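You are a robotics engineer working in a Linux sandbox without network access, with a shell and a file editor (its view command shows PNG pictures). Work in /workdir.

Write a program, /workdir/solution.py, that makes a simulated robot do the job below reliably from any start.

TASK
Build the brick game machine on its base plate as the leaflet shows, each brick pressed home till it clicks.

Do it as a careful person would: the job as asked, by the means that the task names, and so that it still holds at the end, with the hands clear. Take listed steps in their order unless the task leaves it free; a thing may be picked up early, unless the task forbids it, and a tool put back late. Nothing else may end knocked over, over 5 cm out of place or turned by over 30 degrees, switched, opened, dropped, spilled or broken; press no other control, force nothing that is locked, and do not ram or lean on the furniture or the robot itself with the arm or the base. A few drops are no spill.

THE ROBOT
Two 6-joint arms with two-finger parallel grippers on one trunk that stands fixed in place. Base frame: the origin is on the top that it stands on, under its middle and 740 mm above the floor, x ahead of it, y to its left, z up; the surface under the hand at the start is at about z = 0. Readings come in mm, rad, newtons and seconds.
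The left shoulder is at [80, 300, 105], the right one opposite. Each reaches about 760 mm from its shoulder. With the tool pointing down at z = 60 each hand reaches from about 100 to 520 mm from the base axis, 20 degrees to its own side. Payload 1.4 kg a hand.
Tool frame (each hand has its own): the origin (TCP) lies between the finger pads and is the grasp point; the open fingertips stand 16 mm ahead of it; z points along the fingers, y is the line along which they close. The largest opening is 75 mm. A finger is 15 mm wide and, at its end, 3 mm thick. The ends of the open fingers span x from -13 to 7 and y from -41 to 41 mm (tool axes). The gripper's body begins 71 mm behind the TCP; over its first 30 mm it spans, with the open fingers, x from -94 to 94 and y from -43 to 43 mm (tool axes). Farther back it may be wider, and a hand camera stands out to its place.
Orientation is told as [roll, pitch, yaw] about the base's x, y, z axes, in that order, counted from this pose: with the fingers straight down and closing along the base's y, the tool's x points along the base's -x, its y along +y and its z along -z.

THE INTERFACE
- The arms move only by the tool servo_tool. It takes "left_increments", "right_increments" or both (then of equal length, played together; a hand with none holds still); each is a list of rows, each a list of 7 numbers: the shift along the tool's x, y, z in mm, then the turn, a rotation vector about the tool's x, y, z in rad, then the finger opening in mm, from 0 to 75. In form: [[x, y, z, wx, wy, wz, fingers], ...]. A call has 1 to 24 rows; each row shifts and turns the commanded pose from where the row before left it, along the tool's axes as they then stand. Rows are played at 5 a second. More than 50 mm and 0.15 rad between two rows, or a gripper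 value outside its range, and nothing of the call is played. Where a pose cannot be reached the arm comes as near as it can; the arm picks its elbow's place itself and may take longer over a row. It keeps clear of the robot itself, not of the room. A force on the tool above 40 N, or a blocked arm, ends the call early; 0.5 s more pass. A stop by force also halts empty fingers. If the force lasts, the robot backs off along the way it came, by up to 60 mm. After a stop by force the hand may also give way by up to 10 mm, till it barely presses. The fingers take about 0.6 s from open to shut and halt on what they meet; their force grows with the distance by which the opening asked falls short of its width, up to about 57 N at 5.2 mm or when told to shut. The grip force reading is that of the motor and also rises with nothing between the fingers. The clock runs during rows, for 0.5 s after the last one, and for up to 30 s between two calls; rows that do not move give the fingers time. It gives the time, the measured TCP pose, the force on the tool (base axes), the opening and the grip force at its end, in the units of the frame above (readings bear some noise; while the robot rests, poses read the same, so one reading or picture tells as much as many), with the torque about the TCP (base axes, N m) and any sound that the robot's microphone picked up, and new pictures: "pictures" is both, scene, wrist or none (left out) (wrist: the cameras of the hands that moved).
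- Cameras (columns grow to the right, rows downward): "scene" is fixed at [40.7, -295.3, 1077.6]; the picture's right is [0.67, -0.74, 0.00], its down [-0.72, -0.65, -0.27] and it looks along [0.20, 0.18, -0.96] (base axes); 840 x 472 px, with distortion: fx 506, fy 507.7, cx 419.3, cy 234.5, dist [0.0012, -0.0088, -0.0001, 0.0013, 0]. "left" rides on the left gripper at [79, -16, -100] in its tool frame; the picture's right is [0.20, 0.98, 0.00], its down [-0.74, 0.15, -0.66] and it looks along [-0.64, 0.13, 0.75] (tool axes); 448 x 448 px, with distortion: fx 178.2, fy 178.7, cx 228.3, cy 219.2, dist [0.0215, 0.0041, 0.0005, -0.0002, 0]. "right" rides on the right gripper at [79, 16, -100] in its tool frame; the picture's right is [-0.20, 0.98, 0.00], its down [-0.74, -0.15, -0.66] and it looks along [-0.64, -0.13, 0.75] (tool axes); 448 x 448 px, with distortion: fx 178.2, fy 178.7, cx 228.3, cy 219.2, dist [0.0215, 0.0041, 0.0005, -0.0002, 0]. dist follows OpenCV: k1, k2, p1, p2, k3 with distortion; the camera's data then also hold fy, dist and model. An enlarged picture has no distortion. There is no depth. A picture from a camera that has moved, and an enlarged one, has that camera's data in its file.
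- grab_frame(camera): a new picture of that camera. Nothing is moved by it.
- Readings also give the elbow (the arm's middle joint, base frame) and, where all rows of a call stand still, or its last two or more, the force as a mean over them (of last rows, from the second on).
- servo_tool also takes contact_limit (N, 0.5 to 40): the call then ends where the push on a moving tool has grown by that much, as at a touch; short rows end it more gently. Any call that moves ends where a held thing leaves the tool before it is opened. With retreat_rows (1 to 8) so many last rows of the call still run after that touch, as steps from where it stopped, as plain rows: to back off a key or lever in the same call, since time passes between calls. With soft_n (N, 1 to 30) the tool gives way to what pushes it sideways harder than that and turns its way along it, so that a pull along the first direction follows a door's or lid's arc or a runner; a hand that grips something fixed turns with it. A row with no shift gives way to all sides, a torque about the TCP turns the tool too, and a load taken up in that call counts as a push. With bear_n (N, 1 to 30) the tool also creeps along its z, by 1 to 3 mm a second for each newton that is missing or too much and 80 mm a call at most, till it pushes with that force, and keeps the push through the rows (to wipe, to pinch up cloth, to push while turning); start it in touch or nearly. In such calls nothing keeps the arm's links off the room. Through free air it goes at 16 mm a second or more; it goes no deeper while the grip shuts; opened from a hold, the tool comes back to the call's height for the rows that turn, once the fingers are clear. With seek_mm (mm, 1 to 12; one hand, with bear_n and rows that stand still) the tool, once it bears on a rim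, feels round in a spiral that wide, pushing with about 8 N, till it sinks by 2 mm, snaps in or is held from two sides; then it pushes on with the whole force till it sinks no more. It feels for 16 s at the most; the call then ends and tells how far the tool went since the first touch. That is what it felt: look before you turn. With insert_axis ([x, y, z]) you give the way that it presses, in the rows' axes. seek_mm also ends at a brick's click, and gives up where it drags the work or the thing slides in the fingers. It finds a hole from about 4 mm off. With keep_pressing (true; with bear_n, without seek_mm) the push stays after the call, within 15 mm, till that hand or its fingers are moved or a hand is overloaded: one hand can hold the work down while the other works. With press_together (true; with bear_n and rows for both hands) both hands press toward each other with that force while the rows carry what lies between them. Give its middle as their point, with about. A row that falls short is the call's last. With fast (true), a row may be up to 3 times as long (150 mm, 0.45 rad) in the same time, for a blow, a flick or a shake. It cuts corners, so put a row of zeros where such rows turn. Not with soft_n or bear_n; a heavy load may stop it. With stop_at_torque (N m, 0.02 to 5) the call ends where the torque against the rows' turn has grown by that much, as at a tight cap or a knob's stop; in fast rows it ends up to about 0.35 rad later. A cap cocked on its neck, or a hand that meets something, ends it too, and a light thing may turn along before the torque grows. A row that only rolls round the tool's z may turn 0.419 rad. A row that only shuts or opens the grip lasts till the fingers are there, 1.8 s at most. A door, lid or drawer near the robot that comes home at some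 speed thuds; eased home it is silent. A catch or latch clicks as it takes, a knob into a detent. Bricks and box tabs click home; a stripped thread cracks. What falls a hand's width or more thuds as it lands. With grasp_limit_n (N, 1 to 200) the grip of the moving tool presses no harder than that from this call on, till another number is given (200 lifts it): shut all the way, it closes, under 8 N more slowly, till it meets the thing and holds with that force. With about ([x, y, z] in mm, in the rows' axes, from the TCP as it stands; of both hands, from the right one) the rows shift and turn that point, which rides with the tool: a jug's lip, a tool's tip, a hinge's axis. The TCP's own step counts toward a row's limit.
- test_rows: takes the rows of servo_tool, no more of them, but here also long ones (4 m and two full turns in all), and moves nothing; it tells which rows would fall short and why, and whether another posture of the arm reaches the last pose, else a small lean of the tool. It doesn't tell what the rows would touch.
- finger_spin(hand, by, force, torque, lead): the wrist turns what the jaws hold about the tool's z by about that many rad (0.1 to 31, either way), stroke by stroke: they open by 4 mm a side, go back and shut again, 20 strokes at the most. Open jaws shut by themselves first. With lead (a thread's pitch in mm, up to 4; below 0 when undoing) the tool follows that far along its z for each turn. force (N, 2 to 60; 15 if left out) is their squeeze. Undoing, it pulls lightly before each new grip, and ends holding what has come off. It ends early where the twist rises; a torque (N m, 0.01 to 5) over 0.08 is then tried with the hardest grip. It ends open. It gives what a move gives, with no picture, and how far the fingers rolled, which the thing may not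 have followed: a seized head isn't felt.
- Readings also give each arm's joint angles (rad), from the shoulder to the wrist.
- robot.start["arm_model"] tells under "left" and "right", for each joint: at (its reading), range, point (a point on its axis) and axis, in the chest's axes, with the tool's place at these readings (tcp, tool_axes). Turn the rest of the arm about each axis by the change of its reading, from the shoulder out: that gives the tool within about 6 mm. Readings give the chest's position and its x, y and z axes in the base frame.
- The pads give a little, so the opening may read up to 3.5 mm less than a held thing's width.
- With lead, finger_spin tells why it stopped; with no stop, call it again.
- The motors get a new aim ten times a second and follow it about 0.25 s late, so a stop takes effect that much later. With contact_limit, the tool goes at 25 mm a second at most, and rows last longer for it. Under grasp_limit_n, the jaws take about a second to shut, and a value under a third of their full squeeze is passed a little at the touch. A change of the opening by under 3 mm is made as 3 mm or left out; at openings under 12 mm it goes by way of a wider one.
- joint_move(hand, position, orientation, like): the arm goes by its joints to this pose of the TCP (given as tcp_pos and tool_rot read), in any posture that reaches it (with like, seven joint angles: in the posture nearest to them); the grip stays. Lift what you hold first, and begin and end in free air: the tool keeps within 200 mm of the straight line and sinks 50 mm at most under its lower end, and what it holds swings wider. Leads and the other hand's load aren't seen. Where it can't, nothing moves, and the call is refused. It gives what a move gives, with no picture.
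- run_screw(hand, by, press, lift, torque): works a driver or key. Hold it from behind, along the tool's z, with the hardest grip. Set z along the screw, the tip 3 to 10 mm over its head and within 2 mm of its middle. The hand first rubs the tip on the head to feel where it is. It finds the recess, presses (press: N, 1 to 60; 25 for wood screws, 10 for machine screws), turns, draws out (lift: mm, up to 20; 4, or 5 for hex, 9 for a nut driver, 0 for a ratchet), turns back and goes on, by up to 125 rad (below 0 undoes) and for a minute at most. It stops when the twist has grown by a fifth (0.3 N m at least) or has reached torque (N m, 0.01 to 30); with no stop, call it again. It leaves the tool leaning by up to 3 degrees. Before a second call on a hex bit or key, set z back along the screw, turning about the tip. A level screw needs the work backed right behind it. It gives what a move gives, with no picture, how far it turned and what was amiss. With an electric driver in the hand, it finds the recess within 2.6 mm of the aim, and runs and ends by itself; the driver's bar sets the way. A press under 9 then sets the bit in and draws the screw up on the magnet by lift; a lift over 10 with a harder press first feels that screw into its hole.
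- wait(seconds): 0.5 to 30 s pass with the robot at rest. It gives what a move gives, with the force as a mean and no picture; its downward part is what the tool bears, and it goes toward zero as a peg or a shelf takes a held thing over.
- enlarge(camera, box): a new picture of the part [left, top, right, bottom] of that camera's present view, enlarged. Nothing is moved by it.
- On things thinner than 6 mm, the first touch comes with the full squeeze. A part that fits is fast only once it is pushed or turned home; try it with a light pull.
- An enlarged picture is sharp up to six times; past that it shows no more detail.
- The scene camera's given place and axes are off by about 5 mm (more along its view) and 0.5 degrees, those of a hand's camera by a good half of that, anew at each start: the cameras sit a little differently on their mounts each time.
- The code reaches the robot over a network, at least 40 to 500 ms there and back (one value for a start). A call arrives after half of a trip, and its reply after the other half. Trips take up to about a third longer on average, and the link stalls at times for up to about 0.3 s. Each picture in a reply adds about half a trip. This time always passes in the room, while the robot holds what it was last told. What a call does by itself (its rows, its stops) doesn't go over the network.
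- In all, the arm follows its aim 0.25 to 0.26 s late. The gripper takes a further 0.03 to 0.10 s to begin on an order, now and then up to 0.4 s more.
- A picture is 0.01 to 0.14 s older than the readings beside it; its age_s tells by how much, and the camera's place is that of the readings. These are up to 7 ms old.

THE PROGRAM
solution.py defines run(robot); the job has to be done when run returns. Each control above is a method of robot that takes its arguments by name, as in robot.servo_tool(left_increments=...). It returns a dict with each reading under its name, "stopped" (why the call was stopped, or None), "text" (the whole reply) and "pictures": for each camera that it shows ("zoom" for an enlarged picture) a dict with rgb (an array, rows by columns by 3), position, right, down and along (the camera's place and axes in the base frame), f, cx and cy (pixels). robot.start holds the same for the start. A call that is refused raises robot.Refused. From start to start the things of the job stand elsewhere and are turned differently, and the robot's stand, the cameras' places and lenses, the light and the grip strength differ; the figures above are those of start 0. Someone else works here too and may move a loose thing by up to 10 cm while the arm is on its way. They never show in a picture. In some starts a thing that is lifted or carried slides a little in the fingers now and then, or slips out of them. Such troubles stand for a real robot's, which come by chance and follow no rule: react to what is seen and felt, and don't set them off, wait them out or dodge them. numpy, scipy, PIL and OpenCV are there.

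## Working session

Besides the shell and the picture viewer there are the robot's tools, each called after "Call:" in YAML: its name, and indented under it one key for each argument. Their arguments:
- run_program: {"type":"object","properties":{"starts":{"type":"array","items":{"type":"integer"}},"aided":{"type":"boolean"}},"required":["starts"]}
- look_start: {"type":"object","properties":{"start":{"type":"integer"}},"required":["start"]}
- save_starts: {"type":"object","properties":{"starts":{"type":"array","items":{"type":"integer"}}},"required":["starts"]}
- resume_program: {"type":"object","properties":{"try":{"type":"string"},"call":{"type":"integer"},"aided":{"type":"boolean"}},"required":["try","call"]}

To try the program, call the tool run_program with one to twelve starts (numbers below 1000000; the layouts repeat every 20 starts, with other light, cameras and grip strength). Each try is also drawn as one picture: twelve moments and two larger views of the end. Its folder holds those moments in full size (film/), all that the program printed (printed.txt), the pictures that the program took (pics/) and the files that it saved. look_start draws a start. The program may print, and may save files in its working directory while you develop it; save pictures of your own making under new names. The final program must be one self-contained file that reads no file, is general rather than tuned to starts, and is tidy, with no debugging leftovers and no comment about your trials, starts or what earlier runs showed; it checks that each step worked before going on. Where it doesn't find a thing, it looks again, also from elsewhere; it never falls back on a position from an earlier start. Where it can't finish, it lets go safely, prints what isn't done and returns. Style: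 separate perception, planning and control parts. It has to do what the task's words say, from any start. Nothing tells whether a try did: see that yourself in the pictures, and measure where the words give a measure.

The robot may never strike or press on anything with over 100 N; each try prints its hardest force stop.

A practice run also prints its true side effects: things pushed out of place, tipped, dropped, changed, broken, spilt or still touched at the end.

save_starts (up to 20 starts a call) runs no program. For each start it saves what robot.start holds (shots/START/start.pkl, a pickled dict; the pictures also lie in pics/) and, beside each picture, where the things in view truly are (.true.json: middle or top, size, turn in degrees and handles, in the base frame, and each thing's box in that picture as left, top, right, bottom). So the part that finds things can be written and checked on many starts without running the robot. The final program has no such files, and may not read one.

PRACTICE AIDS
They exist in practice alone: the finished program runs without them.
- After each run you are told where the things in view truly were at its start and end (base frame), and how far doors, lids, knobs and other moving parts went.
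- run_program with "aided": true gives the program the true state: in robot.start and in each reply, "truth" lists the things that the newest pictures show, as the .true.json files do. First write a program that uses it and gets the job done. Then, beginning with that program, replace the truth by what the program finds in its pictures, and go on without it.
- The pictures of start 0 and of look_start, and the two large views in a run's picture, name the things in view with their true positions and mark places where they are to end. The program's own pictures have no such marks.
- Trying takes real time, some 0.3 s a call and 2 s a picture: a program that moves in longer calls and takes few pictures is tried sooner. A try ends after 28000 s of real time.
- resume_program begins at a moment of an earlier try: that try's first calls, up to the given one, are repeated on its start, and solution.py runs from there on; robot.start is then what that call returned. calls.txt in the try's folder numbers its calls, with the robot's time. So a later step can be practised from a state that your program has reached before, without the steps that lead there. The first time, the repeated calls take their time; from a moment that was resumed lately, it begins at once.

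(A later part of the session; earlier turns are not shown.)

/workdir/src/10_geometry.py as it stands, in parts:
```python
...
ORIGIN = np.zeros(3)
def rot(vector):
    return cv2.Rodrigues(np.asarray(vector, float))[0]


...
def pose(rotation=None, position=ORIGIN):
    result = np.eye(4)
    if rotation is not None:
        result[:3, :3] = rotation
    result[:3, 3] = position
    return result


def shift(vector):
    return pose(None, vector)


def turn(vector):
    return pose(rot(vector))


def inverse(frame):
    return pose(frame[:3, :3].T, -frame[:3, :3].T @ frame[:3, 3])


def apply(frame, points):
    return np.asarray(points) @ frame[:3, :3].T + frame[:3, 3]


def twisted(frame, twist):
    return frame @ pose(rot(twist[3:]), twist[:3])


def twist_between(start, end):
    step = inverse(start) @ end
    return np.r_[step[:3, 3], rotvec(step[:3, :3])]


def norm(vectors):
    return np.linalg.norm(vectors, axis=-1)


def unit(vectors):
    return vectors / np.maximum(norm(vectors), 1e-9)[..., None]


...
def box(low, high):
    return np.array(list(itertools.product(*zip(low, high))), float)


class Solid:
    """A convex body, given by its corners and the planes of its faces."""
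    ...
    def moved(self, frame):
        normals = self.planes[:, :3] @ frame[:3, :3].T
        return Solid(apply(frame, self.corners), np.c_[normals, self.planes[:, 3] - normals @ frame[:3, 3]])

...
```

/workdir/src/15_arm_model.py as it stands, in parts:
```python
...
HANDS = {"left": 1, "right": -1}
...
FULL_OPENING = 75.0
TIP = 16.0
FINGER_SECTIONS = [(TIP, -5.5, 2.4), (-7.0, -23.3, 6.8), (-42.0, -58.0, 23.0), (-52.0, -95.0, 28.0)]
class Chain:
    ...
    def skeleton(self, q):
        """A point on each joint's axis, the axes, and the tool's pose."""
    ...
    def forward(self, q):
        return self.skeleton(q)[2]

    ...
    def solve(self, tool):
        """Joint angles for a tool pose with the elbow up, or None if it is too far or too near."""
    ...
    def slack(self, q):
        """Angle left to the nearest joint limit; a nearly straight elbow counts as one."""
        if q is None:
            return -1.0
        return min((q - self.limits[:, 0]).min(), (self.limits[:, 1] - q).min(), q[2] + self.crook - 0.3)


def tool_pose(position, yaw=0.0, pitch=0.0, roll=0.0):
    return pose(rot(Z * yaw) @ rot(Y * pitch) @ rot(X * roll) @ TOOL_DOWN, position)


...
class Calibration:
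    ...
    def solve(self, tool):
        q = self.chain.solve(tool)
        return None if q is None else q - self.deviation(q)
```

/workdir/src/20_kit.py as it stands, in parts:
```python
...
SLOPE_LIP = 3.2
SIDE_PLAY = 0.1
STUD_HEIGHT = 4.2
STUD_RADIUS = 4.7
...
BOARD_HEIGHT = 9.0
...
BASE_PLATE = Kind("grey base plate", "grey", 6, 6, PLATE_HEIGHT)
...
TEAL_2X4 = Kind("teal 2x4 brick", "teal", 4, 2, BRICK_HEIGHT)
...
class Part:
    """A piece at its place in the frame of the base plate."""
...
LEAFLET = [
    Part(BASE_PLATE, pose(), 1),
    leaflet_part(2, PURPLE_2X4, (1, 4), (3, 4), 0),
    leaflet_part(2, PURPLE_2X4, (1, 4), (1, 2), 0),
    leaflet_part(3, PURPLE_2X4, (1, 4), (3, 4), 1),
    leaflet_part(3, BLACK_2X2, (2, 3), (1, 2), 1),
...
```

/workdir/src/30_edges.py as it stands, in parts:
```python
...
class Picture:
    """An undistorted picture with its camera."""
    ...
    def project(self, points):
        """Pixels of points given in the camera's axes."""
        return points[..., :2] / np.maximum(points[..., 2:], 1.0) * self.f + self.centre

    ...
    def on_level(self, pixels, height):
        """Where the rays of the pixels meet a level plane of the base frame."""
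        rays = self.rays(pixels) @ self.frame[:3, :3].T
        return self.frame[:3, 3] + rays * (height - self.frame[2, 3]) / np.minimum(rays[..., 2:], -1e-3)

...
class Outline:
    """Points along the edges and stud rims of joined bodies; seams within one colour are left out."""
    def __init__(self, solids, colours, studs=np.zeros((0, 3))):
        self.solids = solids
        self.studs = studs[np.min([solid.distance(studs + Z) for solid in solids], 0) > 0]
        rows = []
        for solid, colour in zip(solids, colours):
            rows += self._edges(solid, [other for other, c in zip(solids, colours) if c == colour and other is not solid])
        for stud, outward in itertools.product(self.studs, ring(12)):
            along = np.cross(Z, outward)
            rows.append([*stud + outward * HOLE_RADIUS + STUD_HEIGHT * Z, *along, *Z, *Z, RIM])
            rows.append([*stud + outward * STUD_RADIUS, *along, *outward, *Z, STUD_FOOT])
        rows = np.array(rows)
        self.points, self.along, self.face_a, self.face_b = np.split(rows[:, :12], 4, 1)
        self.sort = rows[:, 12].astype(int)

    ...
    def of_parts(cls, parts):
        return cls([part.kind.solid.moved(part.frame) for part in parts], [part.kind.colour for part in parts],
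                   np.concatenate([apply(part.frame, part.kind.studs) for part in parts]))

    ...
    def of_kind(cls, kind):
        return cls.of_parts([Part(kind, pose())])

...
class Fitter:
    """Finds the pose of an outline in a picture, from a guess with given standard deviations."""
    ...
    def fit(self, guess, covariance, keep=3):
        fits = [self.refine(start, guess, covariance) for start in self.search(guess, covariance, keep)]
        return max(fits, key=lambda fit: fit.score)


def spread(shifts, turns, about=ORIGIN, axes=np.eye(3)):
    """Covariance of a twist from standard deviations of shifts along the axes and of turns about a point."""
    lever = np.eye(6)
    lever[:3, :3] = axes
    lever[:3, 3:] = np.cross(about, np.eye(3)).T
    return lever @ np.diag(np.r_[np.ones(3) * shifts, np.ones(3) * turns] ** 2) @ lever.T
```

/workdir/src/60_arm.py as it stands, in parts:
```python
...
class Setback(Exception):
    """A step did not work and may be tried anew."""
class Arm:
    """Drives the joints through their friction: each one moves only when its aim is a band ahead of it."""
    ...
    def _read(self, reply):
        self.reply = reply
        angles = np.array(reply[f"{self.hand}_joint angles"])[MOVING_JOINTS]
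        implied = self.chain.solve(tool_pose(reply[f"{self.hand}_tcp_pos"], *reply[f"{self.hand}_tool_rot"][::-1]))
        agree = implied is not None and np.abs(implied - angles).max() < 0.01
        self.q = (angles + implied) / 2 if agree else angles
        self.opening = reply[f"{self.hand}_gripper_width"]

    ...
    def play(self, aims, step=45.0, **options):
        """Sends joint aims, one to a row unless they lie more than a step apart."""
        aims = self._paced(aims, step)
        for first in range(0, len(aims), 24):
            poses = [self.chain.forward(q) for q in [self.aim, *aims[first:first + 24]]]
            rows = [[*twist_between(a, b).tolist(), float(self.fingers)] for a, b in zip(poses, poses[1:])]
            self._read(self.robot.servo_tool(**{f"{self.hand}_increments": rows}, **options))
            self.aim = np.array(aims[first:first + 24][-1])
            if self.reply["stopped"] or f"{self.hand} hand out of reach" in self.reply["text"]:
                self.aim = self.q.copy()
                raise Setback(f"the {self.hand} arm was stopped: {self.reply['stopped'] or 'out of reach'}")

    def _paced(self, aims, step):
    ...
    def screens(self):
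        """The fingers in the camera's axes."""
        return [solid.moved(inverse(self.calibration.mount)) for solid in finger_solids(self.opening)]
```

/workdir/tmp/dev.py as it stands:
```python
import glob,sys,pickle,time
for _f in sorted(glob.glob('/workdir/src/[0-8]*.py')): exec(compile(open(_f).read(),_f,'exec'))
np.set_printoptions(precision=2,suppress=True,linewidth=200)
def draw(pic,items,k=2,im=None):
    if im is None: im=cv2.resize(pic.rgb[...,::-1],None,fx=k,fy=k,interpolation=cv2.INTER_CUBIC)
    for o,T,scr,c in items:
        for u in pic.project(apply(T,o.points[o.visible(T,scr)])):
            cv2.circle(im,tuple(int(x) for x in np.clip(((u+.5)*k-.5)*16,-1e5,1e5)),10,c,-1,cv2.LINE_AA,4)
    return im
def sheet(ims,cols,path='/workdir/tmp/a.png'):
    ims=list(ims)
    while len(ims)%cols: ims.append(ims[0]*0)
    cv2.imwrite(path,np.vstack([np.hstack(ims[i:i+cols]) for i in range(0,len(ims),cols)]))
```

View /workdir/shots/3/pics/000_right.png

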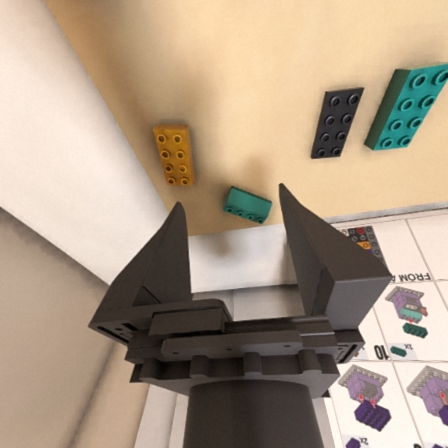

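```bash
cd /workdir && cat > tmp/t8.py <<'E'
exec(open('/workdir/tmp/dev.py').read())
st=pickle.load(open('shots/18/start.pkl','rb'))
class R: start=st
a=Arm(R,'left');c=a.chain;p=Picture(a.lens)
for q in ([.55,.05,1.42,1.48,1.27,1.0],[-.15,-.2,1.62,1.48,1.3,1.75],[-.6,-.05,1.45,1.48,1.67,1.95]):
    T=c.forward(np.array(q));C=T@a.calibration.mount;p.frame=C
    print(q,'tcp',T[:3,3].round(),'cam',C[:3,3].round(),'wrist',c.skeleton(np.array(q))[0][4].round(),p.on_level([[0,0],[224,0],[448,0],[0,190],[224,190],[448,190]],10)[:,:2].round().tolist())
E
python3 tmp/t8.py
```

```text
[0.55, 0.05, 1.42, 1.48, 1.27, 1.0] tcp [263.  76. 231.] cam [198.  67. 340.] wrist [303. 151. 380.] [[366.0, -458.0], [150.0, -100.0], [22.0, 113.0], [903.0, -517.0], [361.0, 58.0], [123.0, 311.0]]
[-0.15, -0.2, 1.62, 1.48, 1.3, 1.75] tcp [332. 254. 246.] cam [340. 210. 365.] wrist [276. 333. 388.] [[819.0, 225.0], [484.0, 62.0], [218.0, -68.0], [815.0, 592.0], [347.0, 305.0], [8.0, 98.0]]
[-0.6, -0.05, 1.45, 1.48, 1.67, 1.95] tcp [335. 459. 238.] cam [393. 407. 339.] wrist [272. 445. 398.] [[663.0, 813.0], [505.0, 468.0], [406.0, 252.0], [445.0, 1392.0], [258.0, 567.0], [177.0, 209.0]]
```

```bash
cd /workdir && cat > tmp/t9.py <<'E'
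exec(open('/workdir/tmp/dev.py').read())
sys.path.insert(0,'tmp')
L=pickle.load(open('runs/012_start18/log.pkl','rb'))
st=pickle.load(open('shots/18/start.pkl','rb'))
class R: start=st
a=Arm(R,'right')
i=45;n,k,x=L[i];print(n,k);p=Picture(x['pictures']['zoom']);a._read(L[i-1][2])
a.calibration.mount=twisted(a.calibration.mount,np.array([2.36,-4.26,3.41,0,0,0]));a.calibration.offsets=np.array([0,4.19,-22.76,23.76,-18.34,26.63])/1e3
p.frame=a.camera;W=pose(rot(Z*np.radians(-75+.5)),[268,-3.9,9.3]);P=LEAFLET[1].frame
f=Fitter(p,Outline.of_kind(TEAL_2X4),a.screens()).fit(inverse(p.frame)@W@P,spread(2,.02))
scr=a.screens()+[Solid(TEAL_2X4.extremes).moved(f.frame)]
g=Fitter(p,Outline.of_kind(BASE_PLATE),scr).fit(inverse(p.frame)@W,spread(2,.02))
print(f.score,g.score,twist_between(g.frame@P,f.frame)*[1,1,1,57,57,57])
im=draw(p,[(Outline.of_kind(TEAL_2X4),f.frame,a.screens(),(0,0,255)),(Outline.of_kind(BASE_PLATE),g.frame,scr,(0,255,255))],3)
cv2.imwrite('tmp/a.png',im)
E
python3 tmp/t9.py
```

```text
enlarge {'camera': 'right', 'box': [122, 79, 288, 245]}
0.866089373505079 0.6906551290910485 [ 0.19  0.61 -0.49  0.01 -0.31 -0.1 ]
```

View /workdir/tmp/a.png

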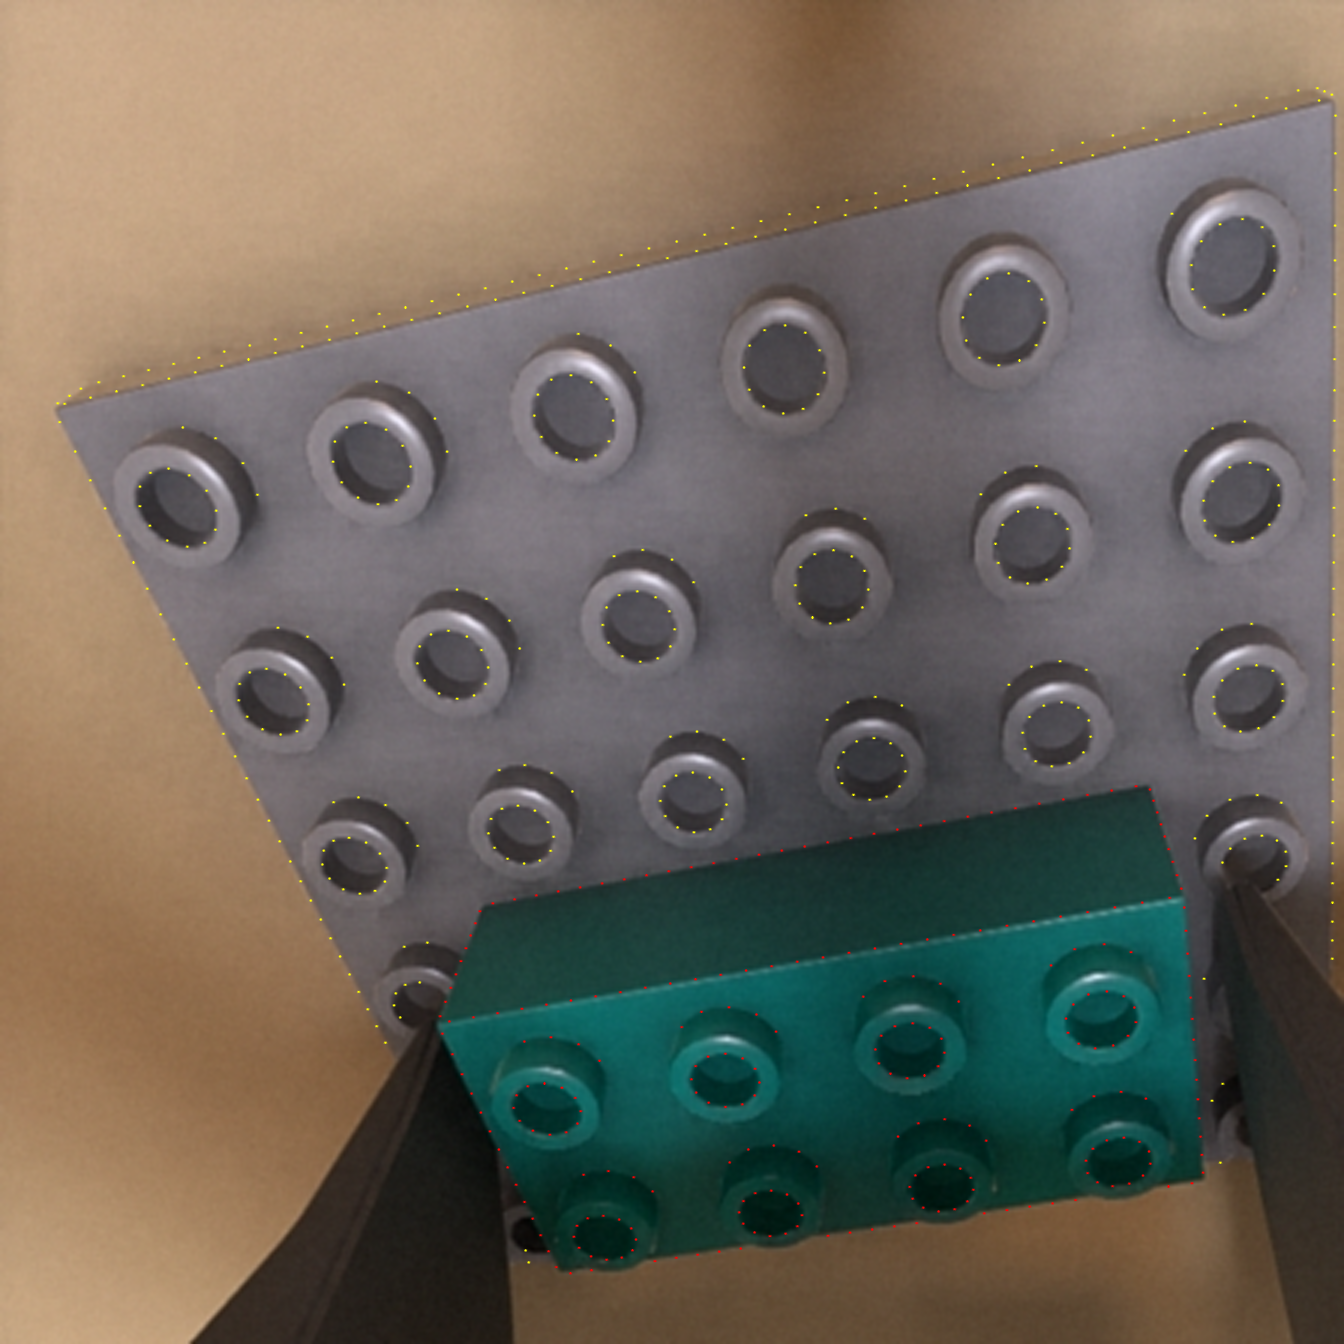

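```bash
cd /workdir && cat > tmp/t10.py <<'E'
exec(open('/workdir/tmp/t9.py').read().split('im=draw')[0])
src=open('src/20_kit.py').read();src2=open('src/30_edges.py').read()
import re
F0,G0=f.frame,g.frame
for kv in [{},*[{'SIDE_PLAY':v} for v in (.2,.3,.4,.5)],*[{'SIDE_PLAY':.3,'STUD_HEIGHT':v} for v in (3.8,4.0,4.4,4.6)],*[{'SIDE_PLAY':.3,'HOLE_RADIUS':v} for v in (2.8,3.0,3.1)],*[{'SIDE_PLAY':.3,'STUD_RADIUS':v} for v in (4.5,4.6,4.8)]]:
    s=src
    for k,v in kv.items(): s=re.sub(rf'^{k} = .*$',f'{k} = {v}',s,flags=re.M)
    exec(s);exec(src2)
    f=Fitter(p,Outline.of_kind(TEAL_2X4),a.screens()).fit(F0,spread(1,.01))
    g=Fitter(p,Outline.of_kind(BASE_PLATE),scr).fit(G0,spread(1,.01))
    print(kv,'%.3f %.3f'%(f.score,g.score),twist_between(g.frame@P,f.frame)*[1,1,1,57,57,57])
E
python3 tmp/t10.py
```

```text
enlarge {'camera': 'right', 'box': [122, 79, 288, 245]}
0.866089373505079 0.6906551290910485 [ 0.19  0.61 -0.49  0.01 -0.31 -0.1 ]
{} 0.866 0.694 [ 0.2   0.61 -0.5  -0.   -0.32 -0.1 ]
{'SIDE_PLAY': 0.2} 0.884 0.716 [ 0.15  0.4  -0.26  0.11 -0.23 -0.07]
{'SIDE_PLAY': 0.3} 0.879 0.738 [ 0.11  0.21 -0.03  0.25 -0.16 -0.03]
{'SIDE_PLAY': 0.4} 0.850 0.745 [ 0.07  0.05  0.13  0.34 -0.12 -0.01]
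{'SIDE_PLAY': 0.5} 0.804 0.728 [ 0.04 -0.12  0.3   0.43 -0.11 -0.01]
{'SIDE_PLAY': 0.3, 'STUD_HEIGHT': 3.8} 0.788 0.737 [ 0.05  0.06  0.11  0.18 -0.11  0.04]
{'SIDE_PLAY': 0.3, 'STUD_HEIGHT': 4.0} 0.853 0.750 [ 0.08  0.13  0.04  0.21 -0.12  0.01]
{'SIDE_PLAY': 0.3, 'STUD_HEIGHT': 4.4} 0.858 0.707 [ 0.13  0.31 -0.12  0.31 -0.19 -0.06]
{'SIDE_PLAY': 0.3, 'STUD_HEIGHT': 4.6} 0.799 0.662 [ 0.17  0.43 -0.23  0.38 -0.24 -0.11]
{'SIDE_PLAY': 0.3, 'HOLE_RADIUS': 2.8} 0.859 0.647 [ 0.11  0.17  0.05  0.5  -0.14  0.01]
{'SIDE_PLAY': 0.3, 'HOLE_RADIUS': 3.0} 0.835 0.780 [ 0.12  0.2  -0.07  0.09 -0.19 -0.08]
{'SIDE_PLAY': 0.3, 'HOLE_RADIUS': 3.1} 0.752 0.720 [ 0.14  0.16 -0.02  0.1  -0.22 -0.13]
{'SIDE_PLAY': 0.3, 'STUD_RADIUS': 4.5} 0.865 0.698 [ 0.12  0.27 -0.02  0.28 -0.11 -0.04]
{'SIDE_PLAY': 0.3, 'STUD_RADIUS': 4.6} 0.882 0.729 [ 0.11  0.24 -0.03  0.26 -0.13 -0.03]
{'SIDE_PLAY': 0.3, 'STUD_RADIUS': 4.8} 0.857 0.719 [ 0.1   0.19 -0.06  0.23 -0.2  -0.02]
```

```bash
cd /workdir && sed -i 's/^SIDE_PLAY = .*/SIDE_PLAY = 0.3/; s/^STUD_HEIGHT = .*/STUD_HEIGHT = 4.1/; s/^HOLE_RADIUS = .*/HOLE_RADIUS = 2.95/' src/20_kit.py
cat > src/33_world.py <<'E'


# =============================================================================
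# What is known of the table
# =============================================================================

def block(frame, low, high):
    """A box as its middle's pose and its half sizes."""
    low, high = np.array(low, float), np.array(high, float)
    return frame @ shift((low + high) / 2), (high - low) / 2


class Shape:
    """Joined parts: a single piece, or the model as far as it is built."""

    def __init__(self, parts):
        self.parts, self.kind = parts, parts[0].kind
        self.outline = Outline.of_parts(parts)
        self.extremes = np.concatenate([apply(part.frame, part.kind.extremes) for part in parts])
        self.extremes = self.extremes[ConvexHull(self.extremes).vertices]
        self.centre = (self.extremes.min(0) + self.extremes.max(0)) / 2
        self.blocks = []
        for part in parts:
            corners, studs, radius = part.kind.solid.corners, part.kind.studs, STUD_RADIUS * (X + Y)
            self.blocks += [block(part.frame, corners.min(0), corners.max(0)),
                            block(part.frame, studs.min(0) - radius, studs.max(0) + radius + STUD_HEIGHT * Z)]


@functools.cache
def piece_shape(kind):
    return Shape([Part(kind, pose())])


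@functools.cache
def model_shape(count):
    return Shape(LEAFLET[:count])


@dataclass(eq=False)
class Thing:
    shape: Shape
    frame: np.ndarray
    score: float = 0.0

    @property
    def kind(self):
        return self.shape.kind

    @property
    def centre(self):
        return apply(self.frame, self.shape.centre)

    @property
    def extremes(self):
        return apply(self.frame, self.shape.extremes)

    @property
    def blocks(self):
        return [(self.frame @ frame, half) for frame, half in self.shape.blocks]


@dataclass
class Board:
    """The board that the work lies on; its sides run along the table's."""
    low: np.ndarray
    high: np.ndarray

    def inside(self, points):
        """How far within its edges the points lie."""
        return np.minimum(points[..., :2] - self.low, self.high - points[..., :2]).min(-1)

    def height(self, points):
        return BOARD_HEIGHT * (self.inside(points) > 0)


@dataclass
class World:
    board: Board = None
    model: Thing = None
    pieces: list = field(default_factory=list)

    @property
    def things(self):
        return self.pieces + [self.model] * (self.model is not None)
E
cat > src/50_space.py <<'E'


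# =============================================================================
# Planning: free space, routes and viewpoints
# =============================================================================

PARKED = np.array([0, -0.25, 1.6, 1.4, np.pi / 2, 0])
HIGHEST_PIECE = 40.0
LEAST_SLACK = 0.07


@functools.cache
def hand_balls(opening, side):
    """Balls (x, y, z, radius) in the tool frame that cover fingers, gripper, camera and wrist."""
    levels, backs, thicknesses = np.array(FINGER_SECTIONS)[::-1].T
    balls = []
    for z in (16, 13, 9, 4, -2, -9, -18, -29, -42, -52):
        back, thickness = np.interp(z, levels, backs), np.interp(z, levels, thicknesses)
        balls += [(x, way * (opening / 2 + y), z, (TIP - z) / 20)
                  for x in np.linspace(back, 6.5, 3 if z > 0 else 6) for y in (0, thickness) for way in (-1, 1)]
    balls += [(x, y, z, 12) for x in (-86, -58, -30, -2) for y in (-36, -12, 12, 36) for z in (-70, -95)]
    balls += [(-44, 0, z, radius) for z, radius in ((-125, 36), (-166, 46), (-205, 46))]
    balls += [(85, -16 * side, -107, 19), (55, -12 * side, -120, 12), (25, -8 * side, -130, 14)]
    return np.array(balls, float)


def link_block(start, end, across, radius):
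    along = unit(end - start)
    return block(pose(np.c_[np.cross(across, along), across, along], start),
                 [-radius, -radius, 0], [radius, radius, norm(end - start)])


def arm_blocks(chain, q):
    """Upper arm, forearm and hand."""
    points, axes, tool = chain.skeleton(q)
    return [link_block(points[1], points[2], axes[1], 40), link_block(points[2], points[3], axes[1], 40),
            block(tool, [-100, -70, -260], [105, 70, 20])]


def room_blocks(world, arms):
    """Table, board, the robot's feet, and bounds that keep the hands off the leaflet and the walls."""
    far = 2000
    blocks = [block(pose(), [-52, -52, 0], [52, 52, far])]
    for arm in arms:
        foot = shift(arm.chain.base * (X + Y))
        blocks += [block(foot, [-38, -102, 0], [38, 102, 10]), block(foot, [-38, -38, 0], [38, 38, 60]),
                   block(foot, [-52, -52, 60], [56, 52, 140])]
    if world.board is None:
        blocks.append(block(pose(), [-far] * 3, [far, far, HIGHEST_PIECE]))
        back, right, left = 480, -500, 500
    else:
        blocks += [block(pose(), [-far] * 3, [far, far, 0]),
                   block(pose(), [*world.board.low, -far], [*world.board.high, BOARD_HEIGHT])]
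        sides = [world.board.low[1], world.board.high[1], -390, 390, *(thing.centre[1] for thing in world.things)]
        back, right, left = world.board.high[0] + 30, min(sides) - 115, max(sides) + 115
    leaflet = shift(back * X) @ turn(0.25 * Y)
    return blocks + [block(leaflet, [0, -far, 0], [far] * 3), block(pose(), [-far, left, 0], [far] * 3),
                     block(pose(), [-far] * 3, [far, right, far])]


class Blocks:
    """Boxes, stacked for quick measuring."""

    def __init__(self, blocks):
        frames = np.array([frame for frame, _ in blocks])
        self.axes, self.halves = frames[:, :3, :3], np.array([half for _, half in blocks])[:, None]
        self.middles = frames[:, None, :3, 3] @ self.axes

    def distances(self, points):
        beyond = np.abs(points @ self.axes - self.middles) - self.halves
        outside = np.maximum(beyond, 0)
        deepest = np.maximum(np.maximum(beyond[..., 0], beyond[..., 1]), beyond[..., 2])
        return (np.sqrt(np.einsum("bni,bni->bn", outside, outside)) + np.minimum(deepest, 0)).min(0)

    def clearance(self, frame, balls):
        return (self.distances(apply(frame, balls[:, :3])) - balls[:, 3]).min()


class Space:
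    """The room that one arm has among the given things."""

    def __init__(self, arm, arms, world, things):
        self.arm = arm
        blocks = room_blocks(world, arms) + [each for thing in things for each in thing.blocks]
        for other in arms:
            if other is not arm:
                blocks += arm_blocks(other.chain, PARKED)
        self.blocks = Blocks(blocks)

    def posture(self, tool):
        q = self.arm.calibration.solve(tool)
        return q if self.arm.chain.slack(q) >= LEAST_SLACK else None

    def clearance(self, q, opening, load=np.zeros((0, 3))):
        """The least gap around the hand and the points of its load."""
        balls = np.r_[hand_balls(round(opening), self.arm.side), np.c_[load, np.zeros(len(load))]]
        tool = self.arm.calibration.tool(q)
        own = Blocks(arm_blocks(self.arm.chain, q)[:1]).clearance(self.arm.chain.forward(q), balls)
        return min(self.blocks.clearance(tool, balls), own)

    def route(self, start, goal, opening, load=np.zeros((0, 3))):
        """Postures that lead from start to goal, over things or drawn back where need be."""
        def detours(q):
            lifted = [q + lift * np.array([0, -1, 0.3, 0, 0, 0]) for lift in (0.12, 0.3)]
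            drawn_back = np.r_[q[0], PARKED[1:5], q[5]]
            return [[], lifted[:1], lifted[1:], [drawn_back], [lifted[0], drawn_back]]

        def travel(path):
            return np.r_[0, np.cumsum(norm(np.diff(path, axis=0) * [350, 350, 300, 220, 170, 100]))]

        def shortfall(path):
            marks = travel(path)
            for gone in np.arange(8, marks[-1], 16):
                q = np.array([np.interp(gone, marks, column) for column in path.T])
                wanted = min(14, first + 0.15 * gone, last + 0.15 * (marks[-1] - gone)) - 2
                yield wanted - self.clearance(q, opening, load)

        first, last = (self.clearance(q, opening, load) for q in (start, goal))
        paths = [np.array([start, *out, *back[::-1], goal]) for out in detours(start) for back in detours(goal)]
        for path in sorted(paths, key=lambda path: travel(path)[-1]):
            if all(missing <= 0 for missing in shortfall(path)):
                return list(path[1:])
        return list(min(paths, key=lambda path: sum(max(missing, 0) for missing in shortfall(path)))[1:])

    def viewpoints(self, centre, distance):
        """Postures that show a point in the free half of the hand's picture, the steepest view first."""
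        mount = self.arm.calibration.mount
        sight = mount[:3, :3] @ unit(Z - 0.58 * Y)
        bearing = np.arctan2(*(centre - self.arm.chain.base)[1::-1])
        tools = [tool_pose(ORIGIN, bearing, lean, sway) @ turn(Z * roll) for lean in np.arange(-1.0, 0.45, 0.2)
                 for sway in np.arange(-0.6, 0.65, 0.2) for roll in np.arange(-2.4, 2.5, 0.6)]
        for tool in sorted(tools, key=lambda tool: tool[2, :3] @ sight):
            tool[:3, 3] = centre - tool[:3, :3] @ (mount[:3, 3] + distance * sight)
            q = self.posture(tool)
            if q is not None and tool[2, :3] @ sight < -0.5 and self.clearance(q, FULL_OPENING) > 20:
                yield q
E
python3 - <<'E'
s=open('/workdir/src/60_arm.py').read()
s=s.replace('''            if self.reply["stopped"] or f"{self.hand} hand out of reach" in self.reply["text"]:
                self.aim = self.q.copy()
                raise Setback(f"the {self.hand} arm was stopped: {self.reply['stopped'] or 'out of reach'}")
''','''            if self.reply["stopped"]:
                self.aim = self.q.copy()
                raise Setback(f"the {self.hand} arm was stopped: {self.reply['stopped']}")
            if f"{self.hand} hand out of reach" in self.reply["text"]:
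                self._reset_aim()
                raise Setback(f"the {self.hand} arm fell short of its aim")

    def _reset_aim(self):
        self.aim = self.q.copy()
        self._read(self.robot.joint_move(hand=self.hand, position=self.reply[f"{self.hand}_tcp_pos"],
                                         orientation=self.reply[f"{self.hand}_tool_rot"]))
''')
open('/workdir/src/60_arm.py','w').write(s)
E
cat > tmp/t11.py <<'E'
exec(open('/workdir/tmp/dev.py').read())
st=pickle.load(open('shots/18/start.pkl','rb'))
class R: start=st
arms=[Arm(R,h) for h in HANDS];a=arms[0];sp=Space(a,arms,World(),[]);p=Picture(a.lens)
q0=a.q
for x,y in ((420,90),(170,90),(170,290),(170,500),(420,500),(420,290)):
  for D in (270,):
    t=time.time();c=np.array([x,y,10.]);q=next(sp.viewpoints(c,D),None)
    if q is None: print(x,y,D,None);continue
    C=a.chain.forward(q)@a.calibration.mount;p.frame=C;t1=time.time()
    r=sp.route(q0,q,75);q0=q
    print(x,y,D,q,C[:3,3].round(),np.degrees(np.arccos(unit(C[:3,3]-c)[2])).round(),p.project(apply(inverse(C),c+box([-140,-120,0],[140,120,0])[::2])).round().tolist(),len(r),round(t1-t,2),round(time.time()-t1,2))
print(a.chain.forward(PARKED)[:3,3])
E
python3 tmp/t11.py
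```

```text
420 90 270 [0.15 0.3  1.38 1.33 1.31 1.42] [395. 112. 283.] 7.0 [[368.0, -49.0], [331.0, 196.0], [104.0, 14.0], [158.0, 205.0]] 2 0.02 0.01
170 90 270 [ 0.38 -0.27  1.97  1.41  1.29  1.07] [161. 122. 280.] 7.0 [[275.0, -130.0], [379.0, 122.0], [100.0, 109.0], [210.0, 232.0]] 1 0.02 0.01
170 290 270 None
170 500 270 [-0.19 -0.02  1.88  1.46  1.97 -0.85] [194. 428. 271.] 16.0 [[59.0, 38.0], [258.0, -85.0], [206.0, 242.0], [333.0, 162.0]] 1 0.03 0.01
420 500 270 [ 0.02  0.32  1.48  1.37  2.01 -1.83] [431. 433. 276.] 14.0 [[142.0, 210.0], [103.0, 16.0], [326.0, 200.0], [344.0, -14.0]] 1 0.03 0.01
420 290 270 [ 0.47 -0.02  1.76  1.29  1.84 -1.95] [396. 279. 283.] 6.0 [[203.0, 235.0], [78.0, 104.0], [354.0, 128.0], [268.0, -107.0]] 1 0.02 0.01
[291.64 299.92 234.12]
```

```bash
cd /workdir && ls -la . src tmp && wc -l src/*.py && cat mk.sh
```

```text
.:
total 88
drwxr-xr-x  8 agent agent  4096 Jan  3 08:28 .
drwxr-xr-x 22 root  root   4096 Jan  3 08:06 ..
-rw-r--r--  1 agent agent    53 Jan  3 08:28 mk.sh
drwxr-xr-x  2 agent agent  4096 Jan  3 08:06 pics
drwxr-xr-x 26 agent agent  4096 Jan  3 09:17 runs
drwxr-xr-x 22 agent agent  4096 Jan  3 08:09 shots
-rw-r--r--  1 agent agent 41245 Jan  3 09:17 solution.py
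drwxr-xr-x  2 agent agent  4096 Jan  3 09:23 src
drwxr-xr-x  3 agent agent  4096 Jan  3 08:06 start0
drwxr-xr-x  2 agent agent  4096 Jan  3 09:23 tmp

src:
total 68
drwxr-xr-x 2 agent agent  4096 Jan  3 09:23 .
drwxr-xr-x 8 agent agent  4096 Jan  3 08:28 ..
-rw-r--r-- 1 agent agent   470 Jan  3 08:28 00_head.py
-rw-r--r-- 1 agent agent  2781 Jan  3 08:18 10_geometry.py
-rw-r--r-- 1 agent agent  5201 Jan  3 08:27 15_arm_model.py
-rw-r--r-- 1 agent agent  3994 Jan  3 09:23 20_kit.py
-rw-r--r-- 1 agent agent 14608 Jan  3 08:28 30_edges.py
-rw-r--r-- 1 agent agent  2465 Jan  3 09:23 33_world.py
-rw-r--r-- 1 agent agent  1832 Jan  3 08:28 36_calibrate.py
-rw-r--r-- 1 agent agent  6834 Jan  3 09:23 50_space.py
-rw-r--r-- 1 agent agent  5578 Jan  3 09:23 60_arm.py

tmp:
total 57820
drwxr-xr-x 2 agent agent     4096 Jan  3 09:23 .
drwxr-xr-x 8 agent agent     4096 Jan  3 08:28 ..
-rw-r--r-- 1 agent agent  1543983 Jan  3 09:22 a.png
-rw-r--r-- 1 agent agent  1539498 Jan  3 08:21 b.png
-rw-r--r-- 1 agent agent 26882593 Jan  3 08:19 cal16.pkl
-rw-r--r-- 1 agent agent 26886817 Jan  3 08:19 cal18.pkl
-rw-r--r-- 1 agent agent      734 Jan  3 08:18 dev.py
-rw-r--r-- 1 agent agent      579 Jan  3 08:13 e1.py
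-rw-r--r-- 1 agent agent     3949 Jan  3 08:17 fitplate.py
-rw-r--r-- 1 agent agent     1305 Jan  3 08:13 kin.py
-rw-r--r-- 1 agent agent      480 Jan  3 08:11 leaf.py
-rw-r--r-- 1 agent agent   675480 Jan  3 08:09 m0.jpg
-rw-r--r-- 1 agent agent   652745 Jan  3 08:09 m1.jpg
-rw-r--r-- 1 agent agent   685969 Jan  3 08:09 m2.jpg
-rw-r--r-- 1 agent agent   227709 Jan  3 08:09 m3.jpg
-rw-r--r-- 1 agent agent     1502 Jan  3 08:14 model.py
-rw-r--r-- 1 agent agent      664 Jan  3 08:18 t1.py
-rw-r--r-- 1 agent agent      751 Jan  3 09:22 t10.py
-rw-r--r-- 1 agent agent      759 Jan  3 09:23 t11.py
-rw-r--r-- 1 agent agent     1987 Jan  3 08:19 t2.py
-rw-r--r-- 1 agent agent     1991 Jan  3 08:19 t3.py
-rw-r--r-- 1 agent agent     1704 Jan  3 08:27 t4.py
-rw-r--r-- 1 agent agent     1322 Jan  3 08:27 t5.py
-rw-r--r-- 1 agent agent      522 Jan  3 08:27 t6.py
-rw-r--r-- 1 agent agent      715 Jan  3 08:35 t7.py
-rw-r--r-- 1 agent agent      509 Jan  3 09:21 t8.py
-rw-r--r-- 1 agent agent      978 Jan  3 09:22 t9.py
-rw-r--r-- 1 agent agent      922 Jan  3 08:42 truth.py
-rw-r--r-- 1 agent agent      870 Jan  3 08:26 v.py
-rw-r--r-- 1 agent agent     1739 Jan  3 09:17 x.py
-rw-r--r-- 1 agent agent     5401 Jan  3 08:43 xlib.py
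   15 src/00_head.py
  102 src/10_geometry.py
  108 src/15_arm_model.py
   92 src/20_kit.py
  271 src/30_edges.py
   84 src/33_world.py
   41 src/36_calibrate.py
  136 src/50_space.py
  116 src/60_arm.py
  965 total
cat src/[0-8]*.py tmp/xlib.py tmp/x.py > solution.py
```

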